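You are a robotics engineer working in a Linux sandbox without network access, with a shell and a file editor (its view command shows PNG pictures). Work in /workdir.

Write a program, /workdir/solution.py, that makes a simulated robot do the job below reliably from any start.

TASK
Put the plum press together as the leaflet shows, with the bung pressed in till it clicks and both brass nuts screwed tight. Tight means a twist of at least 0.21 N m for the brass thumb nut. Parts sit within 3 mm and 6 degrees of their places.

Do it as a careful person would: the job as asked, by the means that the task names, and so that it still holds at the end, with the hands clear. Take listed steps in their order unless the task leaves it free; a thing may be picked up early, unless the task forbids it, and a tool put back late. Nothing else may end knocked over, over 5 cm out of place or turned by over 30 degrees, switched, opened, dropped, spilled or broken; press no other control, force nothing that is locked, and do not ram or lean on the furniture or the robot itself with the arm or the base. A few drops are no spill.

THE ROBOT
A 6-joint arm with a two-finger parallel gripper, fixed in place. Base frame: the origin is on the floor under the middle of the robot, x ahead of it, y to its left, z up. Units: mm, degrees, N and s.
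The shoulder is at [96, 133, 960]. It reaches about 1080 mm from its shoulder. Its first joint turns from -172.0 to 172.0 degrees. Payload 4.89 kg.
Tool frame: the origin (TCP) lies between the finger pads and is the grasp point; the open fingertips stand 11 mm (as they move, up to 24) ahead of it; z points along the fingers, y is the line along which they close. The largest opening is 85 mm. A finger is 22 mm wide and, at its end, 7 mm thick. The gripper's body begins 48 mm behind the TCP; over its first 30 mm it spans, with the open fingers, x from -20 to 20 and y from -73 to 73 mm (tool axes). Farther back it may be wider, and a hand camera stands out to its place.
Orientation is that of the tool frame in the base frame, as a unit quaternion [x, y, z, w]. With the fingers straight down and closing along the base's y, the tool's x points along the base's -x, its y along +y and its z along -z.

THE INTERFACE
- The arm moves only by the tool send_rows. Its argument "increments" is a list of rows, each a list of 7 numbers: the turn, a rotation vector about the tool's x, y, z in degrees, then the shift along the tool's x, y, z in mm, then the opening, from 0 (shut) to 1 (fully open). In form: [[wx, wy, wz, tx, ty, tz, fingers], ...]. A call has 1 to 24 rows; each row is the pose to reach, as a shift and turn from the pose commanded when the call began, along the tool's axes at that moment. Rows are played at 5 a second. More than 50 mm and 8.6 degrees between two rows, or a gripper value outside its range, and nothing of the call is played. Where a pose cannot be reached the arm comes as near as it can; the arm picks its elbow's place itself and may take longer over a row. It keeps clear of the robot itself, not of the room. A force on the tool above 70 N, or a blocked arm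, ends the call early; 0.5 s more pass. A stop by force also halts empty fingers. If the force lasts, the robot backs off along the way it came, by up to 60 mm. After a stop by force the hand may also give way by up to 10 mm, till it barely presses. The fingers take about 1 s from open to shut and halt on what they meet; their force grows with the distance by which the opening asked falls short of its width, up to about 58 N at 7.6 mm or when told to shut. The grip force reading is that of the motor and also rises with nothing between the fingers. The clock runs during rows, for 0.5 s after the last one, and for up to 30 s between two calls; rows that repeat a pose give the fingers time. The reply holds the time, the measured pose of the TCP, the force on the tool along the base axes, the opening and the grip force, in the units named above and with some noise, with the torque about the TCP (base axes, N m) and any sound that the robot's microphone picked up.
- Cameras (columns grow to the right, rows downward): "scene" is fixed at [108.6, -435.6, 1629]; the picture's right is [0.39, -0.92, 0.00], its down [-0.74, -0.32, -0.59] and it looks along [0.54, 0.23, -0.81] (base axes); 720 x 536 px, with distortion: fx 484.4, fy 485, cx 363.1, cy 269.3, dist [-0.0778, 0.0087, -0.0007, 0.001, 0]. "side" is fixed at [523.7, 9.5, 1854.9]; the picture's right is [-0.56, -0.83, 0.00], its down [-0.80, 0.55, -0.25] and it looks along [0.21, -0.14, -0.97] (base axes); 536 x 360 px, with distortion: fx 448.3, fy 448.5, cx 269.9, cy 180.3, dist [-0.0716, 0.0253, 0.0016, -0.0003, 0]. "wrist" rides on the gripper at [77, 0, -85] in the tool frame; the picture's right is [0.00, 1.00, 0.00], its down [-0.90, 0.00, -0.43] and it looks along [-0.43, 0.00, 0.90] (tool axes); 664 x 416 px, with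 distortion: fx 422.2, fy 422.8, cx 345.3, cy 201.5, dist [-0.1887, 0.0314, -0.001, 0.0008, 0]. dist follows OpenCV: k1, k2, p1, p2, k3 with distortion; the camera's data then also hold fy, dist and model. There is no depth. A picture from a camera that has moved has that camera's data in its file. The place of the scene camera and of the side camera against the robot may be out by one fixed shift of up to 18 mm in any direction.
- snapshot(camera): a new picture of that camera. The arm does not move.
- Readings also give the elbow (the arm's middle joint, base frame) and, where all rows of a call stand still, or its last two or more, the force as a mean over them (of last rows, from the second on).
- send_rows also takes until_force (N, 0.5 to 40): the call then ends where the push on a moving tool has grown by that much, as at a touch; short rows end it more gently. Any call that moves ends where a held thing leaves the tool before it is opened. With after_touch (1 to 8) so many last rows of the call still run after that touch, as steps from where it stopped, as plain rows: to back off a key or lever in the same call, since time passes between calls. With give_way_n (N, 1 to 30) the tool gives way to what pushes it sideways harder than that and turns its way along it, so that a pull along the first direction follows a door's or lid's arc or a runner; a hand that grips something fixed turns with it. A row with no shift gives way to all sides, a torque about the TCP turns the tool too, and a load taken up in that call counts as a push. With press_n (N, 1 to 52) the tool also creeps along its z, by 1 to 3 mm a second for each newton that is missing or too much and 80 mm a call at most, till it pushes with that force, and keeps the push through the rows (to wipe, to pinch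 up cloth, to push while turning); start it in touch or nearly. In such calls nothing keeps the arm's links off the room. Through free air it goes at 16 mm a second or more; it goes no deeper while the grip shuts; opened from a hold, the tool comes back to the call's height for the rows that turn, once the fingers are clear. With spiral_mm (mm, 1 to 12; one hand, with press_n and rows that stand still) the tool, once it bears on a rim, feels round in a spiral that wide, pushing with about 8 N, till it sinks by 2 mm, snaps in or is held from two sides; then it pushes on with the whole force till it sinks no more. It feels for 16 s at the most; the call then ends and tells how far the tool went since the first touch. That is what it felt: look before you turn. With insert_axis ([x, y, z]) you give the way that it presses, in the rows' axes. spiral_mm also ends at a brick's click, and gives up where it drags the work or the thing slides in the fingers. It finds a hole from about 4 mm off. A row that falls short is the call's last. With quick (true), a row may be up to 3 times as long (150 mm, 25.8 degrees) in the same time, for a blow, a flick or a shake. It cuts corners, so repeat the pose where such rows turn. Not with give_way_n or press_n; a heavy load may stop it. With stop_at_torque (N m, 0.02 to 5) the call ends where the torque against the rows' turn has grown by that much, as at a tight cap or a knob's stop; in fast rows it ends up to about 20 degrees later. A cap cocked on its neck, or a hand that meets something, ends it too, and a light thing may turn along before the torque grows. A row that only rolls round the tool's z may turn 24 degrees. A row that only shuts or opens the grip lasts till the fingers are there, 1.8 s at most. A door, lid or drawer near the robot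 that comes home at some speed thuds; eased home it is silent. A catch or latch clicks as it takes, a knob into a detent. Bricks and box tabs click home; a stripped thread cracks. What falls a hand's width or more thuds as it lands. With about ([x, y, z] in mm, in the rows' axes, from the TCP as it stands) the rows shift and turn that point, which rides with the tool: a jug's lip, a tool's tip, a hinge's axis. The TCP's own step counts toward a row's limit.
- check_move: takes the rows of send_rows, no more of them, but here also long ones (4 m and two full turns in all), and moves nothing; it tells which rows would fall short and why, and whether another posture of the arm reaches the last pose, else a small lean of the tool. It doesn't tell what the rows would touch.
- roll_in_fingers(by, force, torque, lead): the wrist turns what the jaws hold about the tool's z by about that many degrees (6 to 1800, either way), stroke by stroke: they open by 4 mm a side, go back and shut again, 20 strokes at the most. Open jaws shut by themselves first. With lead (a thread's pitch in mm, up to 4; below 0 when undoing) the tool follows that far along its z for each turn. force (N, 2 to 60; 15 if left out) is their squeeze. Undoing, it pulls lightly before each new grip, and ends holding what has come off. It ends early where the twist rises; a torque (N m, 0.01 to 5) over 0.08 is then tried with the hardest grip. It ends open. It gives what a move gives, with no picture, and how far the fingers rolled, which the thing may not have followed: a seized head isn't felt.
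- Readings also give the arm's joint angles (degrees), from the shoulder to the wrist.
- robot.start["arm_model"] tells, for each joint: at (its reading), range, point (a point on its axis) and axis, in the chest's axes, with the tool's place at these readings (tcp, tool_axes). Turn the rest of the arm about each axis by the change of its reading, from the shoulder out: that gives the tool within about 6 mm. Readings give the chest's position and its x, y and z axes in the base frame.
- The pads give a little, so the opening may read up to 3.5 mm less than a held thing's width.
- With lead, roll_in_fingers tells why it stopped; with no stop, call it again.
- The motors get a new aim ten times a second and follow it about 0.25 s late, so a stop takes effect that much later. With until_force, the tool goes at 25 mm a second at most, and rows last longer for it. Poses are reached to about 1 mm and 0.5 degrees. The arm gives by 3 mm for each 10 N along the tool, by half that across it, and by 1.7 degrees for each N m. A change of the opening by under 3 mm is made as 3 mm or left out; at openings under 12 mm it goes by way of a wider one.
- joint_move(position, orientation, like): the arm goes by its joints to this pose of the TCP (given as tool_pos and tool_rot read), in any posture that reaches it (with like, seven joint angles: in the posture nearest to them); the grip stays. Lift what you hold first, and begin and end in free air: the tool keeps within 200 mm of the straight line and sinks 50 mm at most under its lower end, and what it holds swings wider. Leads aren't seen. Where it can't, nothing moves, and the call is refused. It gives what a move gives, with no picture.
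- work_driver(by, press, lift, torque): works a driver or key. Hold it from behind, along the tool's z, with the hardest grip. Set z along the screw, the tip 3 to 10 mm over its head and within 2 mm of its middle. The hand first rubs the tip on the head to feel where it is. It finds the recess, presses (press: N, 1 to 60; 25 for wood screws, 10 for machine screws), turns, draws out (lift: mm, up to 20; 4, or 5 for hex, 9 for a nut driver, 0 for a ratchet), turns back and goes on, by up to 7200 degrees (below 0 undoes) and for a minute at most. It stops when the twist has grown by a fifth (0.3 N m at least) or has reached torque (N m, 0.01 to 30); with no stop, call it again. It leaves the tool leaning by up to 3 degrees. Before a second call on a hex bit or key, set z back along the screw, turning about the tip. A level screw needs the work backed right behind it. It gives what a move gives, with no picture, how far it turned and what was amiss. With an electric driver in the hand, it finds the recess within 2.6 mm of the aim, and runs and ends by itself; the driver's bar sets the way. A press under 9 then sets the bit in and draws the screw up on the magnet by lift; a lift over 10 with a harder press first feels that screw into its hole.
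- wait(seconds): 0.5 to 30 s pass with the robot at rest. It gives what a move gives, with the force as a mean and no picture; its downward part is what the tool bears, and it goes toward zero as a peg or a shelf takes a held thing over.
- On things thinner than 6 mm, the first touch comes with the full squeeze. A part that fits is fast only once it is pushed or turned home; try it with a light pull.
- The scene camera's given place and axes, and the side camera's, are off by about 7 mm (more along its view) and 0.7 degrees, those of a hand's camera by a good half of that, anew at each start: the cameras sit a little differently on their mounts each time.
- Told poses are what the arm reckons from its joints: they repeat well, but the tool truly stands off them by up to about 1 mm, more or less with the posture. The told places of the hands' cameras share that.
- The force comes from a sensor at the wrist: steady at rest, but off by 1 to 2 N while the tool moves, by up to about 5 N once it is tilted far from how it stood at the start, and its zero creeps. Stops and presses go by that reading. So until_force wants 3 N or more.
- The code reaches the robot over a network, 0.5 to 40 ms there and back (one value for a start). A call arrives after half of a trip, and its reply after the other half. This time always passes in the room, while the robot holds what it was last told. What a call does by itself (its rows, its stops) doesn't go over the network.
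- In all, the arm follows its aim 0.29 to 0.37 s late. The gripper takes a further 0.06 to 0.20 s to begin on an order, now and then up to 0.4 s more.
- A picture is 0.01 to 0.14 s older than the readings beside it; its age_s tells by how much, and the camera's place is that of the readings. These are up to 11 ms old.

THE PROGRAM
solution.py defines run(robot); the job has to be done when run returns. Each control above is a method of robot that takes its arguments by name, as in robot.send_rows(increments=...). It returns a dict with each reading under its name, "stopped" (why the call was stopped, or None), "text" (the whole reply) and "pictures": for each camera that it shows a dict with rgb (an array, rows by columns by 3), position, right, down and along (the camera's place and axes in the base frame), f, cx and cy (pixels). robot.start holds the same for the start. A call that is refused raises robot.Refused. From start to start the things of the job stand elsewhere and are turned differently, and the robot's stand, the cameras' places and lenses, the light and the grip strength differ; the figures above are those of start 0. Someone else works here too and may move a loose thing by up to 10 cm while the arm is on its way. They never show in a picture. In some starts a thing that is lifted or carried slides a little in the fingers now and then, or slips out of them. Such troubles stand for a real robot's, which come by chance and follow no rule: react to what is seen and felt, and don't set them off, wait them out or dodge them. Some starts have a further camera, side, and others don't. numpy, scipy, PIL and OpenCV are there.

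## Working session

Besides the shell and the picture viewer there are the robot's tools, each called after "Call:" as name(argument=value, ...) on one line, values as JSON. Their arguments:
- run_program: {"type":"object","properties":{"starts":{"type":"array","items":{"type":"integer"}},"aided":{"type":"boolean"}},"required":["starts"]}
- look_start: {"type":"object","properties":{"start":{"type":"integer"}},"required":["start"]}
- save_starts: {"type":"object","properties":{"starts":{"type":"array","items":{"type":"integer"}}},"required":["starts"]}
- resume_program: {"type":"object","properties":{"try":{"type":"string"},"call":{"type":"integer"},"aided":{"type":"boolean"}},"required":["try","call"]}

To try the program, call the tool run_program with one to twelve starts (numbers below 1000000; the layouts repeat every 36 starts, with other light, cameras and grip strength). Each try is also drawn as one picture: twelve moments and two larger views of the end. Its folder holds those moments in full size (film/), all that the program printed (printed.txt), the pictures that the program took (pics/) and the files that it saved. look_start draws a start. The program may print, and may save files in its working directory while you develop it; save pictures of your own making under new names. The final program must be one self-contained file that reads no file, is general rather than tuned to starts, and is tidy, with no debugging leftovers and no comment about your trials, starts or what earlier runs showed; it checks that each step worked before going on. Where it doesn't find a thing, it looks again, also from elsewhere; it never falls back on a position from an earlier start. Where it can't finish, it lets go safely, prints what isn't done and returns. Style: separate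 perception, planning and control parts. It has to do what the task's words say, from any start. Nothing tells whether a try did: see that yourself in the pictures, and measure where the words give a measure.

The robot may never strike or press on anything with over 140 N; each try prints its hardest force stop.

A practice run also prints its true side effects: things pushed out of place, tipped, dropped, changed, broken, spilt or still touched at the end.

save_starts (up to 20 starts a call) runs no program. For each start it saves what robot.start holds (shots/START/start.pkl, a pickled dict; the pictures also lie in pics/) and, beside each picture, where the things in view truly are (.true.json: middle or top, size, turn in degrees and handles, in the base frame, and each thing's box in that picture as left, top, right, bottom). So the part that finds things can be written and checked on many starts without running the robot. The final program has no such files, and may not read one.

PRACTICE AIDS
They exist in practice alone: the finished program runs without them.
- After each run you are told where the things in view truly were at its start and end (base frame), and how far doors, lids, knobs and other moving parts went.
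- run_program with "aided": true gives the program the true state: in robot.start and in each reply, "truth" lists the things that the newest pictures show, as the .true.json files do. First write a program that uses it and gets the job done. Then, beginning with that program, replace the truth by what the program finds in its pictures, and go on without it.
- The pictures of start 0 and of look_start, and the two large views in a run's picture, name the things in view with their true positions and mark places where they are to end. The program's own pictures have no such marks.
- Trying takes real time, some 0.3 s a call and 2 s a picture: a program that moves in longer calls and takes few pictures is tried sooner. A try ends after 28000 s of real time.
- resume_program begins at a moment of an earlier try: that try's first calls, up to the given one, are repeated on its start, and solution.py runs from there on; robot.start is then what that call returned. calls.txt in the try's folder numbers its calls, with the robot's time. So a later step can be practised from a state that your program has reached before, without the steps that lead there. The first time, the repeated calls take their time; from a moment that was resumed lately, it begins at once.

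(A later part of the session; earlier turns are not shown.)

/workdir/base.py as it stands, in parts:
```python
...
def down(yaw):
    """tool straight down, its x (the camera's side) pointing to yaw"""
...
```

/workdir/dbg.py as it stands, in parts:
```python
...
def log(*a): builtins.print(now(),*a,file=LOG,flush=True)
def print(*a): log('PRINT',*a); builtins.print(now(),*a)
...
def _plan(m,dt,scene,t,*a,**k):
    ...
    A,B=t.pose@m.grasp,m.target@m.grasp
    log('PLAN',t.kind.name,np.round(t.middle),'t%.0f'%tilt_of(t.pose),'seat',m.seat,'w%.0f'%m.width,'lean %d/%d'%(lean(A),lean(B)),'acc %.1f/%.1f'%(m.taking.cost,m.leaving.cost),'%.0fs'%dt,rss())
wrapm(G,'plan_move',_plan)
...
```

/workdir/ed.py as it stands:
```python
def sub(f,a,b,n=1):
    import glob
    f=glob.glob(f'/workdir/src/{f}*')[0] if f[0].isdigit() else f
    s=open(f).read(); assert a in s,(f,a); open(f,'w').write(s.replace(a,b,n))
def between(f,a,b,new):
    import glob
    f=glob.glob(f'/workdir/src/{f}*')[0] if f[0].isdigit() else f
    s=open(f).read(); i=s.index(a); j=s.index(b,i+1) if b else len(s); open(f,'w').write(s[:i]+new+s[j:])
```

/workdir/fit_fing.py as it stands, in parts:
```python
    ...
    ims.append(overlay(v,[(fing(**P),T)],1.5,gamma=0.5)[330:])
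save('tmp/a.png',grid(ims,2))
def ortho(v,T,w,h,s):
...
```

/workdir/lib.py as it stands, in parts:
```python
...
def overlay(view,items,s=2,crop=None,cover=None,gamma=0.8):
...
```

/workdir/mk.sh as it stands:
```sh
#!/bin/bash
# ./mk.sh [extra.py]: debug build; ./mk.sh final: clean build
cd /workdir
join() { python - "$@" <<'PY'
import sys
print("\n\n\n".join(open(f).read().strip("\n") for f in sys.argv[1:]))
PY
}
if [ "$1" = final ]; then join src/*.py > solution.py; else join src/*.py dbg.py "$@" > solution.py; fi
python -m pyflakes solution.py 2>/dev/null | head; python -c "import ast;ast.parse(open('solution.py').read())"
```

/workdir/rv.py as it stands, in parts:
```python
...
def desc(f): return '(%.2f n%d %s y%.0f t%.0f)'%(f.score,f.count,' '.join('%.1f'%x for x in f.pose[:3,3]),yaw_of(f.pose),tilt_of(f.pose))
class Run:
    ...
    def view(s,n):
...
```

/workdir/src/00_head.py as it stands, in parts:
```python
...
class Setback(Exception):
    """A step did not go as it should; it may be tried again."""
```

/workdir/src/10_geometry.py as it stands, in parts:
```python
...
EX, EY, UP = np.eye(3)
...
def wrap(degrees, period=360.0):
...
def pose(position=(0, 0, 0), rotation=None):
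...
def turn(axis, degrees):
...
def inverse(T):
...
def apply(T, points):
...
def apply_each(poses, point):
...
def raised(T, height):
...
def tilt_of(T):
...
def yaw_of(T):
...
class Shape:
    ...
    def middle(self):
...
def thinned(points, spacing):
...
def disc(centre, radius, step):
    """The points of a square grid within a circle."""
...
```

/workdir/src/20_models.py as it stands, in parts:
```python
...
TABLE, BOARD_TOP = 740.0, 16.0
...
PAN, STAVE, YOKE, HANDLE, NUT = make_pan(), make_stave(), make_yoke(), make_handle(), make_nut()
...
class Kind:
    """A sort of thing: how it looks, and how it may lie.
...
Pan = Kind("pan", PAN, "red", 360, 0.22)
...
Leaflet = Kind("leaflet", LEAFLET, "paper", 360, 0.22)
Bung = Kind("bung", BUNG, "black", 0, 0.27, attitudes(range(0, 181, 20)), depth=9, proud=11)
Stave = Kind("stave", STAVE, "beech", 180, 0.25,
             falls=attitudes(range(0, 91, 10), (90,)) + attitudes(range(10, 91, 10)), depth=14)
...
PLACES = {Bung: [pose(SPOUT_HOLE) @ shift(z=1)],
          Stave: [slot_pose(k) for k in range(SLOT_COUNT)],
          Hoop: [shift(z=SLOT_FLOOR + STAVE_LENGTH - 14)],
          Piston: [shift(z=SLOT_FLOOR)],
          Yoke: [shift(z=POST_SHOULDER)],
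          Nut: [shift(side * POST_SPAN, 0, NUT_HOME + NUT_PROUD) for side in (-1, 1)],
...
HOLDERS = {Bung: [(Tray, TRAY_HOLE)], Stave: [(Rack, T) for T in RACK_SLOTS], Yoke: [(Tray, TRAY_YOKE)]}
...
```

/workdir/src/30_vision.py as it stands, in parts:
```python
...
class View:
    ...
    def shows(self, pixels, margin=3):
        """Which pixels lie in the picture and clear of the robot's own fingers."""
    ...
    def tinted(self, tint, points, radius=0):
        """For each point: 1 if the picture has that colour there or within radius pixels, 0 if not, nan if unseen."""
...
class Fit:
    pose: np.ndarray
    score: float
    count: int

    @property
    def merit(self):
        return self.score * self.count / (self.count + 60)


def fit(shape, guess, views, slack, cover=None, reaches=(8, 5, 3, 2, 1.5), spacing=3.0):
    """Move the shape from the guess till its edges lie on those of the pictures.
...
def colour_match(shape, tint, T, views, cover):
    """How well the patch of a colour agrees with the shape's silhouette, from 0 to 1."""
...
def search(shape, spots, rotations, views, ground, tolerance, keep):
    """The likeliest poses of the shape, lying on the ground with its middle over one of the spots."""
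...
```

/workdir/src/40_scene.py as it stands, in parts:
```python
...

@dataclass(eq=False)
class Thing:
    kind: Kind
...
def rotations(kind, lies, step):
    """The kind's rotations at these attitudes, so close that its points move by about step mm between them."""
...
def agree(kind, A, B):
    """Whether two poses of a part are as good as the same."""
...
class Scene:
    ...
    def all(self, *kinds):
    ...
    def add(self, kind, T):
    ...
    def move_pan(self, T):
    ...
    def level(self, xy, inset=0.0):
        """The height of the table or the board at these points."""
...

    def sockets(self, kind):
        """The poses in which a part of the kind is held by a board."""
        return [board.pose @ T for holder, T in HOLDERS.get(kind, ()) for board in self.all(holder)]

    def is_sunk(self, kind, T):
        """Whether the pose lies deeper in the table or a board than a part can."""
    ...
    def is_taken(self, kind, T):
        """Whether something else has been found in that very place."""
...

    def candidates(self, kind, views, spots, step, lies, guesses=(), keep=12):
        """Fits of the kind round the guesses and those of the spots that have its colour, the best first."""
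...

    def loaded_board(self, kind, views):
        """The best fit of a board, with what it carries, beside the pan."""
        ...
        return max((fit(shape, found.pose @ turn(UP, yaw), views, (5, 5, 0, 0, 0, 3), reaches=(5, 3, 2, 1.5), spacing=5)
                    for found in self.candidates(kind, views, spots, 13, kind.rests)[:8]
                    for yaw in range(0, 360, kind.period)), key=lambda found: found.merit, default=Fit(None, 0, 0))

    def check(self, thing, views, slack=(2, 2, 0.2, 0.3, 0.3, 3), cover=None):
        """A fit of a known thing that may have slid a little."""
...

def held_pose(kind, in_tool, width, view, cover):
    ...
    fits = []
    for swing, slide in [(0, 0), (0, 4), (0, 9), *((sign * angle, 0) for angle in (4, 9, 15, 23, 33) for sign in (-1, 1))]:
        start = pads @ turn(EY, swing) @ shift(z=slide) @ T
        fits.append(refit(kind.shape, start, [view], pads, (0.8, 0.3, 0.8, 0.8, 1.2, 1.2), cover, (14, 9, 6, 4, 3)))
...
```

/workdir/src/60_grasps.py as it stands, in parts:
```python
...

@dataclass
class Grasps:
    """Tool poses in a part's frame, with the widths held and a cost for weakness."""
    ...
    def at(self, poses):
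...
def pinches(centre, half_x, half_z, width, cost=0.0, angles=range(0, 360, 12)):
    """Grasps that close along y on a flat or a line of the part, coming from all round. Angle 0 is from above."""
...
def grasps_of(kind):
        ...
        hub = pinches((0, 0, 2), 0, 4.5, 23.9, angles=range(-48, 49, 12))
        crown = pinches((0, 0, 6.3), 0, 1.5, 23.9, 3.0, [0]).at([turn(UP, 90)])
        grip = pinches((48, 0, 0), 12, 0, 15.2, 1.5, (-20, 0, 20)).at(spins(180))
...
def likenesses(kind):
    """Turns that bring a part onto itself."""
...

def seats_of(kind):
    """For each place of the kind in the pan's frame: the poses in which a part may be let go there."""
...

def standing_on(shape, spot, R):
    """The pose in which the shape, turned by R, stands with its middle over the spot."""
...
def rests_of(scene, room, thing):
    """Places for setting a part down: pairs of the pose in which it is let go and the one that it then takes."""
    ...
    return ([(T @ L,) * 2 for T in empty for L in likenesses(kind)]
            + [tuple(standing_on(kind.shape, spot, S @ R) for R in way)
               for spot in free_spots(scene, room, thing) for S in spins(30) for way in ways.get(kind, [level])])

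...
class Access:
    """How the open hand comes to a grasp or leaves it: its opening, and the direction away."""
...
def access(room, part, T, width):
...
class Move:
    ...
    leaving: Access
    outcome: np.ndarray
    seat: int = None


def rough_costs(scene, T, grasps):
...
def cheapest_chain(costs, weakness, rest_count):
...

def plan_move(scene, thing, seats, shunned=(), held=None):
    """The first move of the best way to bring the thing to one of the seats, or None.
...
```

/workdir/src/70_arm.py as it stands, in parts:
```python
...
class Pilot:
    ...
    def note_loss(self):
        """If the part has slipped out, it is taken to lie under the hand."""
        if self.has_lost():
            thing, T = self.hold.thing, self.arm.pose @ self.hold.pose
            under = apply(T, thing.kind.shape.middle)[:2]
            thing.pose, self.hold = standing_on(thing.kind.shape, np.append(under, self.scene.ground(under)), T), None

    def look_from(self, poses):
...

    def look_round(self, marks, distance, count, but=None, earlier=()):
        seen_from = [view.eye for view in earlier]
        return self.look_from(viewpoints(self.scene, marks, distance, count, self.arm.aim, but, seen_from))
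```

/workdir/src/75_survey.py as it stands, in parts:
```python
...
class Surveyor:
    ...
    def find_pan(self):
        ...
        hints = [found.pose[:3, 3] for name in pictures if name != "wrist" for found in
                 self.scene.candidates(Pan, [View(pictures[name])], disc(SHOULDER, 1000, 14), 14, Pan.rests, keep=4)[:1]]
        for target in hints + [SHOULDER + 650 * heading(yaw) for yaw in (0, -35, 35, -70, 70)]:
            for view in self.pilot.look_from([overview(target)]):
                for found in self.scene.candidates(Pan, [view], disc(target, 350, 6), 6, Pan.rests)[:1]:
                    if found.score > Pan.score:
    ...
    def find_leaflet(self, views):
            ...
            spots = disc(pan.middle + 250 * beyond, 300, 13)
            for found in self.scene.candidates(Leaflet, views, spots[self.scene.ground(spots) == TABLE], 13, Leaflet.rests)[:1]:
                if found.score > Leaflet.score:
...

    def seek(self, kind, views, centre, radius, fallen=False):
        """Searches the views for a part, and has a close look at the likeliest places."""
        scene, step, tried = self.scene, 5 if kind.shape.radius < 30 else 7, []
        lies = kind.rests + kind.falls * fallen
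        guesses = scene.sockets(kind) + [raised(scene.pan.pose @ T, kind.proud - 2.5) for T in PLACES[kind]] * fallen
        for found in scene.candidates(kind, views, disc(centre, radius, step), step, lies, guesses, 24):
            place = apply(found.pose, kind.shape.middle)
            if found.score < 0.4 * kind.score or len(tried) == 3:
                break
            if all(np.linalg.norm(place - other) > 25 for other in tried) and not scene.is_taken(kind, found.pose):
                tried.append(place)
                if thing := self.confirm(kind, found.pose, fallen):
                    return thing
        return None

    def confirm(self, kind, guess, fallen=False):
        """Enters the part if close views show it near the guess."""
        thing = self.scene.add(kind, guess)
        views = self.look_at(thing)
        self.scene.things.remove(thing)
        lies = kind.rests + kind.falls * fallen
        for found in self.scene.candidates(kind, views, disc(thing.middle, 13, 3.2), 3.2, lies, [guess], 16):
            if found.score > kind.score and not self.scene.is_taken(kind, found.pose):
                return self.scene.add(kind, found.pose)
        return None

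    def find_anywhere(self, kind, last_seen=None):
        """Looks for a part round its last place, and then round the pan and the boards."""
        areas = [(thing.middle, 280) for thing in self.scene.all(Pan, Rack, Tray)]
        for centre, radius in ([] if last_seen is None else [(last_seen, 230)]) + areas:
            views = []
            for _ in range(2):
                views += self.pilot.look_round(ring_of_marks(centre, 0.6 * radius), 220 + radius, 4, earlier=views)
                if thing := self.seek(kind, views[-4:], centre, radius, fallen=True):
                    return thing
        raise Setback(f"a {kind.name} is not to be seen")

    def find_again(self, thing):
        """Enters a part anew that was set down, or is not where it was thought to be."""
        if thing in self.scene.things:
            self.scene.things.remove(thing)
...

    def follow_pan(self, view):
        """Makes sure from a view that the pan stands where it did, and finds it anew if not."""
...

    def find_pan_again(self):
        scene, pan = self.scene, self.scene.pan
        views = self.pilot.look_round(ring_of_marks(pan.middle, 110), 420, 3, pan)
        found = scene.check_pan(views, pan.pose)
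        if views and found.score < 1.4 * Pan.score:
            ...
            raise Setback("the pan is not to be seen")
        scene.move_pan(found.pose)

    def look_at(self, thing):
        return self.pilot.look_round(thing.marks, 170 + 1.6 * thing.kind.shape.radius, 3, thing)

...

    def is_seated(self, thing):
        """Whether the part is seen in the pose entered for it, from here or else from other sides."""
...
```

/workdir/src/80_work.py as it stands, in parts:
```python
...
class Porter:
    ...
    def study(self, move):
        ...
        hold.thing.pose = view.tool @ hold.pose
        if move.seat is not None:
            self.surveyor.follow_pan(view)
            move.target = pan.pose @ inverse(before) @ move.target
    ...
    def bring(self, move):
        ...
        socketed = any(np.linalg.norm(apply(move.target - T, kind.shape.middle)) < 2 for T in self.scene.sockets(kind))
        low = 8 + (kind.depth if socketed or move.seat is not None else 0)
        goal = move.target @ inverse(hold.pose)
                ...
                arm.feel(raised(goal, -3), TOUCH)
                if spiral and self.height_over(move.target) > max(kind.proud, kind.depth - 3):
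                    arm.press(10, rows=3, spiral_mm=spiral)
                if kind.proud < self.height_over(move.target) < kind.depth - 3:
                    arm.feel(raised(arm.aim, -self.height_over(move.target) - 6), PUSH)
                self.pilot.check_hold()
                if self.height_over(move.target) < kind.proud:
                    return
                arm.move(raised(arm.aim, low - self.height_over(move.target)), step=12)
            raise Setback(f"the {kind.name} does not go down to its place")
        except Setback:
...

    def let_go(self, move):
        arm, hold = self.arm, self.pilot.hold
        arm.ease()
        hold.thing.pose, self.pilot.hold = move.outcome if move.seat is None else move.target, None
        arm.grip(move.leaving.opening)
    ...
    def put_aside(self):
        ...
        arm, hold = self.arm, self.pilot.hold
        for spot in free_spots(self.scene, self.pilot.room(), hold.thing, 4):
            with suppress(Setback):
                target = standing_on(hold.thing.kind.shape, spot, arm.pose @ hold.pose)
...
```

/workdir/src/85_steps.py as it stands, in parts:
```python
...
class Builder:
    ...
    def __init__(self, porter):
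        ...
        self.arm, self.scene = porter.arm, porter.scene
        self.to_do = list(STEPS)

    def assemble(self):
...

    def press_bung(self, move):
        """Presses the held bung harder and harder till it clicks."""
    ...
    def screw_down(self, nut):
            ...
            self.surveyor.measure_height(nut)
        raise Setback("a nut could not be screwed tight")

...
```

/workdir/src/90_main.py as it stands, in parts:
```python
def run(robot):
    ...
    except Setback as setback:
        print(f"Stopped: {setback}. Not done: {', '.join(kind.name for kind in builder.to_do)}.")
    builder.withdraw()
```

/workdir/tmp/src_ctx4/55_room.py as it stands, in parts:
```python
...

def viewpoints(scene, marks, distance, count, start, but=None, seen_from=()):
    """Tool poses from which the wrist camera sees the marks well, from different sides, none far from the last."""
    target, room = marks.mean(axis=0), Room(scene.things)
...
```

```bash
cd /workdir; rm -rf tmp/src_ctx5; cp -r src tmp/src_ctx5; python - <<'E'
import re,glob,numpy as np,collections
# scores of close confirmations (3 views) by kind, and board/pan scores
S=collections.defaultdict(list)
for f in sorted(glob.glob('runs/01[78]_*/log.txt')):
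    for l in open(f):
        m=re.search(r'cand (\w+) v (\d+,\d+,\d+) \((\S+) n(\d+)',l)
        if m: S[m[1]].append(float(m[3]))
        m=re.search(r'board (\w+) \((\S+)',l)
        if m: S['B'+m[1]].append(float(m[2]))
        m=re.search(r'check (\w+) v \d+ (\S+) n(\d+)',l)
        if m and int(m[3])>40: S['hover '+m[1]].append(float(m[2]))
for k,v in S.items(): v=np.sort(v); print(k,len(v),v[:8],np.percentile(v,[25,50,90]).round(2))
E
cat tmp/fall.py | head -40; cat lib.py | head -20
```

```text
Brack 16 [0.41 0.44 0.44 0.48 0.48 0.49 0.49 0.5 ] [0.48 0.5  0.55]
Btray 16 [0.39 0.39 0.41 0.42 0.42 0.42 0.42 0.43] [0.42 0.44 0.51]
hoop 16 [0.47 0.47 0.5  0.51 0.55 0.57 0.57 0.57] [0.54 0.57 0.64]
piston 24 [0.07 0.08 0.38 0.41 0.45 0.46 0.47 0.47] [0.47 0.49 0.57]
handle 42 [0.06 0.08 0.1  0.11 0.11 0.12 0.13 0.14] [0.15 0.46 0.54]
nut 47 [0.   0.48 0.49 0.49 0.56 0.56 0.58 0.58] [0.6  0.65 0.75]
bung 28 [0.31 0.37 0.37 0.38 0.39 0.39 0.39 0.41] [0.4  0.44 0.61]
hover bung 42 [0.43 0.45 0.46 0.46 0.46 0.5  0.51 0.51] [0.51 0.57 0.69]
hover stave 308 [0.3  0.4  0.43 0.44 0.45 0.45 0.46 0.47] [0.63 0.68 0.74]
hover hoop 30 [0.51 0.51 0.52 0.54 0.59 0.6  0.61 0.62] [0.62 0.66 0.73]
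hover piston 34 [0.32 0.34 0.37 0.39 0.39 0.39 0.41 0.41] [0.42 0.53 0.62]
hover yoke 30 [0.49 0.49 0.53 0.55 0.56 0.56 0.57 0.57] [0.57 0.6  0.69]
hover nut 86 [0.53 0.54 0.54 0.56 0.57 0.57 0.57 0.58] [0.63 0.68 0.72]
hover handle 36 [0.14 0.49 0.54 0.55 0.55 0.56 0.56 0.57] [0.57 0.61 0.68]
stave 4 [0.24 0.27 0.45 0.54] [0.26 0.36 0.51]
import sys; sys.path.insert(0,'/workdir')
from rv import *
def lean(T): return round(angle_between(T[:3,2],-UP))
LIE={Nut:[turn(EY,180),turn(EY,90)],Bung:[turn(EY,180),turn(EY,94.5)],Stave:[turn(EX,90),turn(EY,90)],Piston:[turn(EY,111)],Yoke:[turn(EX,94.5)],Hoop:[turn(EY,180)],Handle:[turn(EX,90)]}
rng=np.random.default_rng(1)
for st in map(int,sys.argv[2:]):
  r=Run(17,st)
  for kind in [KINDS[k] for k in sys.argv[1].split(',')]:
    n=next((c for c,m in r.meta.items() if m['hold'] and m['things'][m['hold'][0]][0]==kind.name),None)
    if n is None: continue
    if kind is Stave: n=[c for c,m in r.meta.items() if m['hold'] and m['things'][m['hold'][0]][0]==kind.name][6]
    for R in LIE[kind]*2:
        sc=r.scene(n); t=sc.things[r.hold(n)[0]]; room=Room(o for o in sc.things if o is not t)
        while True:
            xy=(sc.pan.middle+rng.uniform(-300,300,3))[:2]
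            if not 450<np.linalg.norm(xy-SHOULDER[:2])<880: continue
            T=standing_on(kind.shape,np.append(xy,sc.level(xy)),turn(UP,rng.uniform(0,360))@R); P=apply(T,kind.shape.sketch)
            if np.ptp(sc.level(P[:,:2]))==0 and room.coarse.query(P[P[:,2]>sc.level(xy)+7])[0].min(initial=99)>6: break
        t.pose=T; d=room.coarse.query(P+[0,0,12])[0].min(); out=[]
        seats=[sc.pan.pose@T for p in seats_of(kind) for T in p if kind is not Stave or not any(o.fitted and np.linalg.norm(o.middle-apply(sc.pan.pose@T,STAVE.middle))<5 for o in sc.things)]
        for k in range(4):
            t.pose=levelled(kind,t.pose); t0=time.time(); m=plan_move(sc,t,seats); dt=time.time()-t0
            if m is None: out.append('NO PLAN %.0fs'%dt); break
            g=grasps_of(kind); gc=g.costs[np.argmin(np.abs(g.tools-m.grasp).sum((1,2)))]
            out.append(f'w{m.width:.0f} g{gc:.1f} {lean(t.pose@m.grasp)}/{lean(m.target@m.grasp)} a{m.taking.cost:.1f}/{m.leaving.cost:.1f} {dt:.0f}s'); t.pose=m.outcome
            if m.seat is not None: break
        print(st,kind.name,'t%.0f'%tilt_of(T),np.round(T[:3,3]),'d%.0f'%d,' > '.join(out),flush=True)
import resource; print(resource.getrusage(0).ru_maxrss//1024)
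import glob as _g
for _f in sorted(_g.glob('/workdir/src/[0-8]*.py')): exec(compile(open(_f).read(),_f,'exec'))
from tools import L, save, grid, load, truth
np.set_printoptions(precision=2,suppress=True,linewidth=170)
def overlay(view,items,s=2,crop=None,cover=None,gamma=0.8):
    im=(255*(view.rgb/255.)**gamma).astype(np.uint8); allp=[]
    for sh,T in items:
        p=visible_edges(sh,T,view,cover,spacing=2.5)[0]
        allp.append(view.project(apply(T,p)))
    allp=np.concatenate(allp) if allp else np.zeros((0,2))
    o=np.zeros(2)
    if crop:
        c=(allp.min(0)+allp.max(0))/2 if len(allp) else view.size/2
        o=np.clip(c-np.array(crop)/2,0,view.size-crop).astype(int)
        im=im[o[1]:o[1]+crop[1],o[0]:o[0]+crop[0]]
    im=cv2.resize(im,None,fx=s,fy=s,interpolation=cv2.INTER_CUBIC)
    for u in (allp-o+0.5)*s-0.5:
        x,y=int(round(u[0])),int(round(u[1]))
        if 0<=x<im.shape[1] and 0<=y<im.shape[0]: im[y:y+(2 if s>=2 else 1),x:x+(2 if s>=2 else 1)]=(0,255,255)
    return im
```

```bash
cd /workdir; cat > tmp/e1.py <<'E'
import sys; sys.path.insert(0,'/workdir')
from ed import *
# ---------------- scene
sub('40','''    def sockets(self, kind):
        """The poses in which a part of the kind is held by a board."""
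        return [board.pose @ T for holder, T in HOLDERS.get(kind, ()) for board in self.all(holder)]
''','''    def tops(self, ceiling):
        """Like ground, but with all things up to this height over the table as something to lie on."""
        def cells(xy):
            return tuple(np.moveaxis(np.clip(np.asarray(xy) / 4 + 400, 0, 799).astype(int), -1, 0))

        points = np.concatenate([apply(thing.pose, thing.kind.shape.cloud) for thing in self.things
                                 if thing.kind not in (Rack, Tray, Leaflet)])
        points, heights = points[points[:, 2] < TABLE + ceiling], np.zeros((800, 800), np.float32)
        np.maximum.at(heights, cells(points[:, :2]), points[:, 2])
        return lambda xy: np.maximum(heights[cells(xy)], self.level(xy))

    def sockets(self, kind):
        """The poses in which a part of the kind is held by a board."""
        return [board.pose @ T for holder, T in HOLDERS.get(kind, ()) for board in self.all(holder)]

    def open_places(self, kind):
        """The poses in the press that still wait for a part of the kind."""
        taken = [thing.middle for thing in self.all(kind) if thing.fitted]
        return [T for T in (self.pan.pose @ place for place in PLACES[kind])
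                if all(np.linalg.norm(apply(T, kind.shape.middle) - middle) > 14 for middle in taken)]

    def hollows(self, kind, centre, radius):
        """The sockets and open places near a point: a falling part may drop into one."""
        places = [raised(T, kind.proud - 2.5) for T in self.open_places(kind)]
        return [T for T in self.sockets(kind) + places if np.linalg.norm((T[:3, 3] - centre)[:2]) < radius]
''')
between('40','    def candidates(','    def loaded_board(','''    def likely_poses(self, kind, views, spots, ground, turns, step, keep):
        """Rough poses of the kind on the ground at those of the spots that have its colour, and the pictures' scale."""
        marks = np.column_stack([spots, ground(spots) + min(kind.shape.middle[2], 20) + 8])
        scale = np.mean([view.focal[0] / np.linalg.norm(view.eye - marks.mean(axis=0)) for view in views])
        halo = int(scale * min(0.5 * kind.shape.radius, 25))
        shown = np.array([view.tinted(kind.tint, marks, halo) for view in views])
        spots = spots[np.nansum(shown, axis=0) > 0.45 * np.isfinite(shown).sum(axis=0)]
        return search(kind.shape, spots, turns, views, ground, int(max(3, round(0.62 * step * scale))), keep), scale

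    def candidates(self, kind, views, spots, step, guesses=(), keep=12, fallen=False):
        """Fits of the kind round the guesses and the spots, the best first. What has fallen may lie on anything."""
        if not views:
            return []
        shape, lies = kind.shape, kind.rests + kind.falls * fallen
        turns, lower = rotations(kind, lies, 1.3 * step), self.ground
        starts, scale = self.likely_poses(kind, views, spots, lower, turns, step, keep)
        for ground in map(self.tops, PERCHES * fallen):
            under = spots[:, None] + disc((0, 0), 0.8 * shape.radius, shape.radius / 5)
            perched = spots[np.max(ground(under) - lower(under), axis=1) > 6]
            if len(perched):
                starts += self.likely_poses(kind, views, perched, ground, turns, step, keep // 2)[0]
            lower = ground
        slack = (10, 10, 0, 0, 0, 10) if len(lies) == 1 else (5, 5, 5, 15, 15, 15 if kind.period else 0)
        tolerance = max(3, round(0.62 * step * scale))
        reaches = (2.5 * tolerance, 1.6 * tolerance, tolerance, 3, 2, max(1.5, scale))
        fits = []
        for T in [*guesses, *starts]:
            cover = self.cover(T[:3, 3], shape.radius)
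            found = fit(shape, T, views, slack, cover, reaches, 3 + shape.radius / 80)
            if kind in (Nut, Bung):
                found.score *= 0.3 + colour_match(shape, kind.tint, found.pose, views, cover)
            if kind in PLACES and self.is_sunk(kind, found.pose):
                found.score *= 0.75
            fits.append(found)
        return sorted(fits, key=lambda found: -found.merit)

''')
sub('40','for found in self.candidates(kind, views, spots, 13, kind.rests)[:8]','for found in self.candidates(kind, views, spots, 13)[:8]')
sub('40','''@dataclass(eq=False)
class Thing:''','''PERCHES = (60, 115, 250)


@dataclass(eq=False)
class Thing:''')
sub('40','''    def check(self, thing, views,''','''    def follow_board(self, board, views):
        """If the views show a board to have moved, it is entered anew, with what rides on it."""
        kind, before = board.kind, board.pose
        known = self.check(board, views, (2, 2, 0, 0, 0, 1))
        if known.count < 300 or known.score > 1.4 * kind.score:
            return
        self.things.remove(board)
        fits = self.candidates(kind, views, disc(board.middle, 130, 8), 8)
        self.things.append(board)
        if fits and fits[0].score > max(kind.score, 1.3 * known.score):
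            turned = yaw_of(inverse(before) @ fits[0].pose)
            board.pose = fits[0].pose @ turn(UP, wrap(turned, kind.period) - turned)
            half = kind.shape.triangles.max(axis=(0, 1))[:2]
            for thing in self.all(*PLACES):
                if not thing.fitted and np.all(np.abs(apply(inverse(before), thing.middle)[:2]) < half):
                    thing.pose = board.pose @ inverse(before) @ thing.pose

    def check(self, thing, views,''')
sub('40','''    for swing, slide in [(0, 0), (0, 4), (0, 9), *((sign * angle, 0) for angle in (4, 9, 15, 23, 33) for sign in (-1, 1))]:
''','''    swings = [sign * angle for angle in (4, 9, 15, 23, 33, 45, 58, 72, 86) for sign in (-1, 1)]
    for swing, slide in [*product([0], (0, 4, 9, 14)), *product(swings, [0])]:
''')
sub('20','Stave = Kind("stave", STAVE, "beech", 180, 0.25,','Stave = Kind("stave", STAVE, "beech", 180, 0.28,')
# ---------------- survey
sub('75','disc(SHOULDER, 1000, 14), 14, Pan.rests, keep=4)','disc(SHOULDER, 1000, 14), 14, keep=4)')
sub('75','disc(target, 350, 6), 6, Pan.rests)','disc(target, 350, 6), 6)')
sub('75','== TABLE], 13, Leaflet.rests)','== TABLE], 13)')
between('75','    def seek(','    def follow_pan(','''    def seek(self, kind, views, centre, radius, fallen=False):
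        """Searches the views for a part, and has a close look at the likeliest places."""
        scene, step, tried = self.scene, 5 if kind.shape.radius < 30 else 7, []
        guesses = scene.hollows(kind, centre, radius) if fallen else scene.sockets(kind)
        for found in scene.candidates(kind, views, disc(centre, radius, step), step, guesses, 24, fallen):
            place = apply(found.pose, kind.shape.middle)
            if found.score < 0.4 * kind.score or len(tried) == 3:
                break
            if all(np.linalg.norm(place - other) > 25 for other in tried) and not scene.is_taken(kind, found.pose):
                tried.append(place)
                if thing := self.confirm(kind, found.pose, kind.score, fallen):
                    return thing
        return None

    def confirm(self, kind, guess, score, fallen):
        """Enters the part if close views show it near the guess."""
        scene, thing = self.scene, self.scene.add(kind, guess)
        views = self.look_at(thing)
        scene.things.remove(thing)
        guesses = [guess] + scene.hollows(kind, guess[:3, 3], 30) * fallen
        for found in scene.candidates(kind, views, disc(thing.middle, 13, 3.2), 3.2, guesses, 16, fallen):
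            if found.score > score and not scene.is_taken(kind, found.pose):
                return scene.add(kind, found.pose)
        return None

    def find_anywhere(self, kind, last_seen=None):
        """Looks for a part round its last place, and then round the pan and the boards."""
        areas = [(thing.middle, 280) for thing in self.scene.all(Pan, Rack, Tray)]
        for centre, radius in ([] if last_seen is None else [(last_seen, 230)]) + areas:
            views = []
            for _ in range(2):
                views += self.pilot.look_round(ring_of_marks(centre, 0.6 * radius), 220 + radius, 4, earlier=views)
                for board in self.scene.all(Rack, Tray):
                    self.scene.follow_board(board, views[-4:])
                if thing := self.seek(kind, views[-4:], centre, radius, fallen=True):
                    return thing
        raise Setback(f"a {kind.name} is not to be seen")

    def find_again(self, thing):
        """Enters a part anew that was set down, or is not where it was thought to be."""
        if thing in self.scene.things:
            self.scene.things.remove(thing)
        kind = thing.kind
        return self.confirm(kind, thing.pose, 1.25 * kind.score, True) or self.find_anywhere(kind, thing.middle)

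    def review_press(self):
        """Looks whether the parts that nothing holds down are still in their places, and enters those that are not."""
        views = self.find_pan_again()
        for kind, holder in ((Handle, None), (Yoke, Nut), (Hoop, None), (Stave, Hoop)):
            if not any(thing.fitted for thing in self.scene.all(holder)):
                for thing in self.scene.all(kind):
                    if thing.fitted and not self.shows(thing, views) and not self.shows(thing, self.look_at(thing)):
                        found = self.find_again(thing)
                        if agree(kind, found.pose, thing.pose):
                            found.pose, found.fitted = thing.pose, True

''')
sub('75','''    def find_pan_again(self):
        scene, pan = self.scene, self.scene.pan
''','''    def find_pan_again(self):
        """Enters the pan anew. Returns the views that showed it."""
        scene, pan = self.scene, self.scene.pan
''')
sub('75','''        scene.move_pan(found.pose)

''','''        scene.move_pan(found.pose)
        return views

''')
between('75','    def is_seated(',None,'''    def shows(self, thing, views):
        """Whether the views show the part in the pose entered for it."""
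        found = self.scene.check(thing, views, (1, 1, 1, 1.5, 1.5, 1.5))
        return found.count > 60 and found.score > thing.kind.score and agree(thing.kind, found.pose, thing.pose)

    def is_seated(self, thing):
        return self.shows(thing, [self.arm.look()]) or self.shows(thing, self.look_at(thing))
''')
# ---------------- grasps
between('60','def seats_of(','def standing_on(','''def free_spots(scene, room, thing, R):
    """On each board the best point for the part, turned by R: with room round it, near to it and in easy reach."""
    shape, chosen = thing.kind.shape, []
    footprint = thinned((apply(R, shape.sketch) - apply(R, shape.middle))[:, :2], 9.0)
    in_the_way = room.coarse.data[room.coarse.data[:, 2] > TABLE + BOARD_TOP + 2]
    if shape.radius < 30:
        in_the_way = np.concatenate([in_the_way, [T[:3, 3] for T in scene.sockets(Stave) + scene.sockets(Bung)]])
    obstacles = cKDTree(thinned(in_the_way[:, :2], 4.0))
    for board in scene.all(Rack, Tray):
        half = board.kind.shape.triangles.max(axis=(0, 1))[:2] - np.abs(footprint @ board.pose[:2, :2]).max(axis=0) - 14
        spots = apply(board.pose, [(x, y, BOARD_TOP) for x, y in product(*(np.arange(-h, h + 1, 12) for h in half))])
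        free = obstacles.query(spots[:, None, :2] + footprint, distance_upper_bound=40)[0].min(axis=1)
        merit = (np.minimum(free, 40) - 0.04 * np.linalg.norm(spots - thing.middle, axis=1)
                 - 0.3 * np.maximum(np.linalg.norm(spots - SHOULDER, axis=1) - 830, 0))
        if free.max() > 9:
            chosen.append(spots[np.argmax(np.where(free > 9, merit, -np.inf))])
    return chosen


''')
sub('60','''            + [tuple(standing_on(kind.shape, spot, S @ R) for R in way)
               for spot in free_spots(scene, room, thing) for S in spins(30) for way in ways.get(kind, [level])])''',
'''            + [tuple(standing_on(kind.shape, spot, S @ R) for R in way) for S in spins(30)
               for way in ways.get(kind, [level]) for spot in free_spots(scene, room, thing, S @ way[1])])''')
sub('60','crown = pinches((0, 0, 6.3), 0, 1.5, 23.9, 3.0, [0])','crown = pinches((0, 0, 6.3), 0, 1.5, 23.9, 5.0, [0])')
sub('60','''    outcome: np.ndarray
    seat: int = None
''','''    outcome: np.ndarray
    final: bool
''')
between('60','def plan_move(','@dataclass\nclass Stroke','''def plan_move(scene, thing, shunned=(), held=None, regrasp=False):
    """The first move of the best way to bring the thing to an open place, or None.

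    shunned are tool poses that have failed. held is the grasp and the width of a part that is in the hand already;
    with regrasp it must be set down first. Near rests are preferred, and far places, so that the ring of staves
    is closed from behind and little is carried over it.
    """
    kind, room = thing.kind, Room(other for other in scene.things if other is not thing)
    rests = rests_of(scene, room, thing)
    seats = [T @ L for T in scene.open_places(kind) for L in likenesses(kind)]
    stations = [thing.pose] + [rest[0] for rest in rests] + [rest[1] for rest in rests] + seats
    grasps, first_seat = grasps_of(kind), 1 + 2 * len(rests)
    if held:
        grasps = grasps + Grasps(held[0][None], np.array([held[1]]), np.zeros(1))
    costs = np.column_stack([rough_costs(scene, T, grasps) for T in stations])
    distances = np.linalg.norm((apply_each(np.array(stations), kind.shape.middle) - thing.middle)[:, :2], axis=1)
    costs[:, 1:1 + len(rests)] += 0.008 * distances[1:1 + len(rests)]
    costs[:, first_seat:] += 0.015 * (distances[first_seat:].max() - distances[first_seat:])
    for T in shunned:
        apart = np.abs(thing.pose @ grasps.tools - T)
        costs[:, 0] += 2 * np.exp(-np.linalg.norm(apart[:, :3, 3], axis=1) / 8 - apart[:, :3, :3].max(axis=(1, 2)) / 0.4)
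    checked = {}
    if held:
        costs[:-1, 0], costs[-1, 0] = np.inf, 0
        costs[-1, first_seat:] += np.inf if regrasp else 0
        checked[len(costs) - 1, 0] = Access(0.0)
    while chain := cheapest_chain(costs, grasps.costs, len(rests)):
        for grasp, station in chain:
            if (grasp, station) not in checked:
                tool, width = grasps.tools[grasp], grasps.widths[grasp]
                checked[grasp, station] = access(room, apply(inverse(tool), kind.shape.cloud), stations[station] @ tool, width)
                costs[grasp, station] += checked[grasp, station].cost
                break
        else:
            (grasp, station), final = chain[1], len(chain) == 2
            return Move(grasps.tools[grasp], grasps.widths[grasp], checked[chain[0]], stations[station],
                        checked[chain[1]], stations[station if final else station + len(rests)], final)
    return None


''')
# ---------------- arm / work
sub('70','''    pose: np.ndarray
    width: float


class Pilot''','''    pose: np.ndarray
    width: float
    setbacks: int = 0


class Pilot''')
sub('70','''        """If the part has slipped out, it is taken to lie under the hand."""
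        if self.has_lost():
            thing, T = self.hold.thing, self.arm.pose @ self.hold.pose
            under = apply(T, thing.kind.shape.middle)[:2]
            thing.pose, self.hold = standing_on(thing.kind.shape, np.append(under, self.scene.ground(under)), T), None
''','''        """If the part has slipped out, it is taken to lie under the hand. Returns whether it has."""
        lost = self.has_lost()
        if lost:
            thing, T = self.hold.thing, self.arm.pose @ self.hold.pose
            under = apply(T, thing.kind.shape.middle)[:2]
            thing.pose, self.hold = standing_on(thing.kind.shape, np.append(under, self.scene.ground(under)), T), None
        return lost
''')
sub('80','if move.seat is not None:\n            self.surveyor.follow_pan','if move.final:\n            self.surveyor.follow_pan')
sub('80','socketed or move.seat is not None else 0','socketed or move.final else 0')
sub('80','''                if spiral and self.height_over(move.target) > max(kind.proud, kind.depth - 3):
                    arm.press(10, rows=3, spiral_mm=spiral)
                if kind.proud < self.height_over(move.target) < kind.depth - 3:
                    arm.feel(raised(arm.aim, -self.height_over(move.target) - 6), PUSH)
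                self.pilot.check_hold()
                if self.height_over(move.target) < kind.proud:
                    return
                arm.move(raised(arm.aim, low - self.height_over(move.target)), step=12)
''','''                if self.work_in(move.target, spiral):
                    return
                arm.move(raised(arm.aim, max(low - self.height_over(move.target), 5)), step=12)
''')
sub('80','''    def let_go(self, move):
        arm, hold = self.arm, self.pilot.hold
        arm.ease()
        hold.thing.pose, self.pilot.hold = move.outcome if move.seat is None else move.target, None''','''    def work_in(self, target, spiral):
        """Feels round for the way in if the part bears on a rim, and pushes if it is caught. Returns whether it is down."""
        arm, kind = self.arm, self.pilot.hold.thing.kind

        def is_caught():
            return kind.proud < self.height_over(target) < kind.depth - 3

        if spiral and self.height_over(target) > max(kind.proud, kind.depth - 3):
            arm.press(10, rows=3, spiral_mm=spiral)
        if is_caught():
            arm.feel(raised(arm.aim, -self.height_over(target) - 6), PUSH)
        if is_caught():
            arm.press(10, rows=3, spiral_mm=2)
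        self.pilot.check_hold()
        return self.height_over(target) < kind.proud

    def let_go(self, move):
        arm, hold = self.arm, self.pilot.hold
        arm.ease()
        hold.thing.pose, self.pilot.hold = move.target if move.final else move.outcome, None''')
sub('80','''        for spot in free_spots(self.scene, self.pilot.room(), hold.thing, 4):
''','''        spots = free_spots(self.scene, self.pilot.room(), hold.thing, arm.pose @ hold.pose)
        for spot in sorted(spots, key=lambda spot: np.linalg.norm(spot - arm.pose[:3, 3])):
''')
between('85','        self.to_do = list(STEPS)\n','    def press_bung(','''
    def undone(self):
        return [kind for kind in STEPS if not self.scene.all(Pan) or self.scene.open_places(kind)]

    def assemble(self):
        for _ in range(2 * sum(map(len, PLACES.values()))):
            self.install(self.undone()[0])
            if not self.undone():
                self.surveyor.review_press()
            if not self.undone():
                return
        raise Setback("parts keep coming out of their places")

    def install(self, kind):
        """Brings a part of the kind to an open place, unless a fall undoes an earlier step."""
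        shunned, thing, seen, fallen = [], None, None, False
        for _ in range(ATTEMPTS):
            try:
                if thing and not self.pilot.hold:
                    thing = seen = self.surveyor.find_again(thing)
                if fallen:
                    fallen = False
                    self.surveyor.review_press()
                    if self.undone()[0] is not kind:
                        return
                if not (seen and self.is_in_place(seen)):
                    thing, move = self.next_move(kind, shunned)
                    if not self.carry_out(thing, move, shunned, thing is seen):
                        continue
                break
            except Setback as setback:
                print(f"Setback: {setback}.")
                fallen = self.pilot.note_loss() or fallen
                seen = None
        else:
            raise Setback(f"the {kind.name} could not be put in its place")
        thing.fitted = True
        if kind is Nut:
            self.screw_down(thing)

    def is_in_place(self, thing):
        """Whether a part has come to lie in an open place. The bung is not before it has clicked."""
        return thing.kind is not Bung and any(agree(thing.kind, thing.pose, T @ L)
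                                              for T in self.scene.open_places(thing.kind) for L in likenesses(thing.kind))

    def next_move(self, kind, shunned):
        """The part to move and its move: the held one, else one that has fallen, else the farthest."""
        if hold := self.pilot.hold:
            hold.setbacks += 1
            held = (inverse(hold.pose), hold.width)
            if hold.setbacks < 5 and (move := plan_move(self.scene, hold.thing, (), held, hold.setbacks > 2)):
                return hold.thing, move
            self.porter.put_aside()
            raise Setback(f"the {kind.name} has to be taken anew")
        loose = sorted((thing for thing in self.scene.all(kind) if not thing.fitted),
                       key=lambda thing: (10 < tilt_of(thing.pose) < 170, np.linalg.norm(thing.middle - SHOULDER)))
        for thing in reversed(loose):
            if move := plan_move(self.scene, thing, shunned):
                return thing, move
        return loose[-1], None

    def carry_out(self, thing, move, shunned, just_seen):
        """Makes the move. Returns whether the part is then seen in its place."""
        if move is None:
            raise Setback(f"there is no way to move the {thing.kind.name}")
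        if not self.pilot.hold:
            shunned.append(thing.pose @ move.grasp)
            self.porter.take(thing, move, just_seen)
        self.porter.bring(move)
        if thing.kind is Bung and move.final:
            self.press_bung(move)
        self.porter.let_go(move)
        return move.final and self.surveyor.is_seated(thing)

''')
sub('85','''        raise Setback("a nut could not be screwed tight")''','''        nut.fitted = False
        raise Setback("a nut could not be screwed tight")''')
sub('90','builder.to_do','builder.undone()')
sub('dbg.py',"'seat',m.seat","'final' if m.final else 'rest',np.round(apply(m.target,t.kind.shape.middle))")
E
python tmp/e1.py; ./mk.sh; sed -n 1,60p src/85_steps.py
```

```text
# ======================================================================
# Control: the steps of the leaflet
# ======================================================================

STEPS = (Bung, Stave, Hoop, Piston, Yoke, Nut, Handle)
ATTEMPTS = 14
NUT_GRIP, NUT_CLEAR, NUT_TWIST, NUT_TURNS = 24.0, 38.0, 0.45, 11


class Builder:
    """Puts the press together."""

    def __init__(self, porter):
        self.porter, self.surveyor, self.pilot = porter, porter.surveyor, porter.pilot
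        self.arm, self.scene = porter.arm, porter.scene

    def undone(self):
        return [kind for kind in STEPS if not self.scene.all(Pan) or self.scene.open_places(kind)]

    def assemble(self):
        for _ in range(2 * sum(map(len, PLACES.values()))):
            self.install(self.undone()[0])
            if not self.undone():
                self.surveyor.review_press()
            if not self.undone():
                return
        raise Setback("parts keep coming out of their places")

    def install(self, kind):
        """Brings a part of the kind to an open place, unless a fall undoes an earlier step."""
        shunned, thing, seen, fallen = [], None, None, False
        for _ in range(ATTEMPTS):
            try:
                if thing and not self.pilot.hold:
                    thing = seen = self.surveyor.find_again(thing)
                if fallen:
                    fallen = False
                    self.surveyor.review_press()
                    if self.undone()[0] is not kind:
                        return
                if not (seen and self.is_in_place(seen)):
                    thing, move = self.next_move(kind, shunned)
                    if not self.carry_out(thing, move, shunned, thing is seen):
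                        continue
                break
            except Setback as setback:
                print(f"Setback: {setback}.")
                fallen = self.pilot.note_loss() or fallen
                seen = None
        else:
            raise Setback(f"the {kind.name} could not be put in its place")
        thing.fitted = True
        if kind is Nut:
            self.screw_down(thing)

    def is_in_place(self, thing):
        """Whether a part has come to lie in an open place. The bung is not before it has clicked."""
        return thing.kind is not Bung and any(agree(thing.kind, thing.pose, T @ L)
                                              for T in self.scene.open_places(thing.kind) for L in likenesses(thing.kind))
```

```bash
cd /workdir; cat > tmp/e2.py <<'E'
import sys; sys.path.insert(0,'/workdir')
from ed import *
sub('85','''        """Whether a part has come to lie in an open place. The bung is not before it has clicked."""
        return thing.kind is not Bung and any(agree(thing.kind, thing.pose, T @ L)
                                              for T in self.scene.open_places(thing.kind) for L in likenesses(thing.kind))
''','''        """Whether a part has come to lie in an open place."""
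        kind = thing.kind
        return any(agree(kind, thing.pose, T @ L) for T in self.scene.open_places(kind) for L in likenesses(kind))
''')
sub('00','''    """A step did not go as it should; it may be tried again."""
''','''    """A step did not go as it should; it may be tried again."""


class DeadEnd(Exception):
    """The job cannot go on."""
''')
sub('75','raise Setback(f"a {kind.name} is not to be seen")','raise DeadEnd(f"a {kind.name} is not to be seen")')
sub('75','''        for centre, radius in ([] if last_seen is None else [(last_seen, 230)]) + areas:
            views = []
            for _ in range(2):
                views += self.pilot.look_round(ring_of_marks(centre, 0.6 * radius), 220 + radius, 4, earlier=views)
                for board in self.scene.all(Rack, Tray):
                    self.scene.follow_board(board, views[-4:])
                if thing := self.seek(kind, views[-4:], centre, radius, fallen=True):
                    return thing
''','''        areas = ([] if last_seen is None else [(last_seen, 230)]) + areas
        eyes = [[] for _ in areas]
        for (centre, radius), seen_from in 3 * list(zip(areas, eyes)):
            views = self.pilot.look_round(ring_of_marks(centre, 0.6 * radius), 220 + radius, 4, seen_from=seen_from)
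            seen_from += [view.eye for view in views]
            for board in self.scene.all(Rack, Tray):
                self.scene.follow_board(board, views)
            if thing := self.seek(kind, views, centre, radius, fallen=True):
                return thing
''')
sub('70','''but=None, earlier=()):
        seen_from = [view.eye for view in earlier]
''','''but=None, seen_from=()):
''')
sub('85','raise Setback("parts keep','raise DeadEnd("parts keep')
sub('85','raise Setback(f"the {kind.name} could not be put','raise DeadEnd(f"the {kind.name} could not be put')
sub('85','raise Setback("a nut could not be screwed','raise DeadEnd("a nut could not be screwed')
sub('90','except Setback as setback:\n        print(f"Stopped: {setback}.','except (Setback, DeadEnd) as trouble:\n        print(f"Stopped: {trouble}.')
sub('tmp/fall.py',"        seats=[sc.pan","        #seats=[sc.pan")
sub('tmp/fall.py',"plan_move(sc,t,seats)","plan_move(sc,t)")
sub('tmp/fall.py',"m.seat is not None","m.final")
E
python tmp/e2.py; ./mk.sh; export OMP_NUM_THREADS=1 OPENBLAS_NUM_THREADS=1; cat > tmp/t1.py <<'E'
import sys; sys.path.insert(0,'/workdir')
from rv import *
def conf(run,st,ns,kind,fallen=True):
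    r=Run(run,st); sc=r.scene(ns[-1]); t=sc.things[-1]; assert t.kind is kind; sc.things.remove(t); V=[r.view(n) for n in ns]; t0=time.time()
    f=sc.candidates(kind,V,disc(t.middle,13,3.2),3.2,[t.pose]+sc.hollows(kind,t.pose[:3,3],30),16,fallen)
    print(st,ns,*map(desc,f[:2]),'%.0fs'%(time.time()-t0))
conf(18,8,[147,149,151],Stave); conf(18,24,[162,164,166],Stave); conf(18,3,[239,241,243],Stave); conf(18,23,[522,524,526],Handle); conf(18,24,[688,690,692],Handle)
def wide(run,st,ns,kind,c):
    r=Run(run,st); sc=r.scene(ns[-1]); V=[r.view(n) for n in ns]; t0=time.time()
    for b in sc.all(Rack,Tray): k=sc.check(b,V,(2,2,0,0,0,1)); print(b.kind.name,desc(k),end=' ')
    f=sc.candidates(kind,V,disc(c,230,7),7,sc.hollows(kind,np.array(c),230),24,True); print(st,*map(desc,f[:3]),'%.0fs'%(time.time()-t0))
wide(18,3,[245,247,249,251],Stave,(740,-90,760)); wide(18,23,[514,516,518,520],Handle,(645,-260,760))
for st,n in ((23,497),(24,677),(19,497)):
    r=Run(18,st); n=max(k for k in r.meta if k<=n); sc=r.scene(n); t=sc.all(Handle)[0]
    for o in sc.all(Nut): o.fitted=True
    t0=time.time(); m=plan_move(sc,t); print(st,t.middle,m.width,m.target[:3,3],m.final,m.leaving.cost,'%.0fs'%(time.time()-t0))
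import resource; print(resource.getrusage(0).ru_maxrss//1024)
E
python tmp/t1.py
```

```text
8 [147, 149, 151] (0.27 n215 886.5 -102.4 756.8 y53 t4) (0.27 n214 886.5 -102.4 756.8 y-127 t4) 11s
24 [162, 164, 166] (0.59 n141 757.2 -229.0 756.6 y166 t0) (0.45 n204 757.1 -229.4 769.4 y-15 t0) 11s
3 [239, 241, 243] (0.24 n250 729.8 -81.4 763.6 y45 t90) (0.22 n209 760.1 -90.5 754.1 y38 t1) 6s
23 [522, 524, 526] (0.50 n466 581.1 -292.1 780.6 y92 t1) (0.49 n467 581.2 -292.1 780.6 y92 t1) 8s
24 [688, 690, 692] (0.13 n345 772.4 -112.6 798.8 y-116 t91) (0.12 n495 770.2 -107.5 788.1 y-154 t19) 12s
rack (0.55 n1127 883.2 -34.9 740.0 y-135 t0) tray (0.60 n253 459.1 -417.3 740.0 y-135 t0) 3 (0.51 n160 776.3 -76.7 756.7 y36 t0) (0.51 n159 776.3 -76.7 756.7 y37 t0) (0.50 n159 776.3 -76.7 756.7 y37 t0) 84s
rack (0.67 n741 817.8 -31.0 740.0 y-135 t0) tray (0.57 n981 388.8 -417.7 740.0 y-135 t0) 23 (0.51 n275 581.0 -291.9 780.5 y-88 t3) (0.51 n275 580.9 -291.9 780.6 y-88 t4) (0.50 n283 580.9 -292.0 780.6 y92 t4) 66s
23 [ 485.22 -487.21  748.85] 23.9 [ 406.22 -459.36  763.8 ] False 0.0 6s
24 [ 563.37 -419.88  747.21] 15.2 [ 769.17 -183.43  946.59] True 0.0 7s
19 [ 550.47 -427.34  747.15] 15.2 [ 639.44 -196.96  946.1 ] True 0.0 7s
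173
```

```bash
cd /workdir; export OMP_NUM_THREADS=1 OPENBLAS_NUM_THREADS=1; python - <<'E'
from ed import *
sub('40','PERCHES = (60, 115, 250)','PERCHES = (115, 250)')
sub('40','''        points = np.concatenate([apply(thing.pose, thing.kind.shape.cloud) for thing in self.things
                                 if thing.kind not in (Rack, Tray, Leaflet)])''','''        points = np.concatenate([apply(thing.pose, thing.kind.shape.cloud) for thing in self.all(Pan, Tray, *PLACES)])''')
from rv import *
r=Run(18,8); sc=r.scene(151); t=sc.things[-1]; sc.things.remove(t); V=[r.view(n) for n in (147,149,151)]
print(t.pose[:3,3]); H=sc.hollows(Stave,t.pose[:3,3],30); print([T[:3,3] for T in H])
for T in H:
  cover=sc.cover(T[:3,3],44)
  for reaches in ((8,5,3,3,2,1.8),(3,2,1.8)):
    f=fit(STAVE,T,V,(5,5,5,15,15,15),cover,reaches); print(desc(f))
save('tmp/a.png',grid([overlay(v,[(STAVE,H[0])],3,(150,190)) for v in V],3))
E
```

```text
[ 887.27 -102.42  756.05]
[array([ 887.82, -102.36,  744.  ])]
(0.24 n171 886.7 -106.6 740.8 y-141 t5)
(0.11 n188 887.0 -102.5 745.6 y-138 t1)
```

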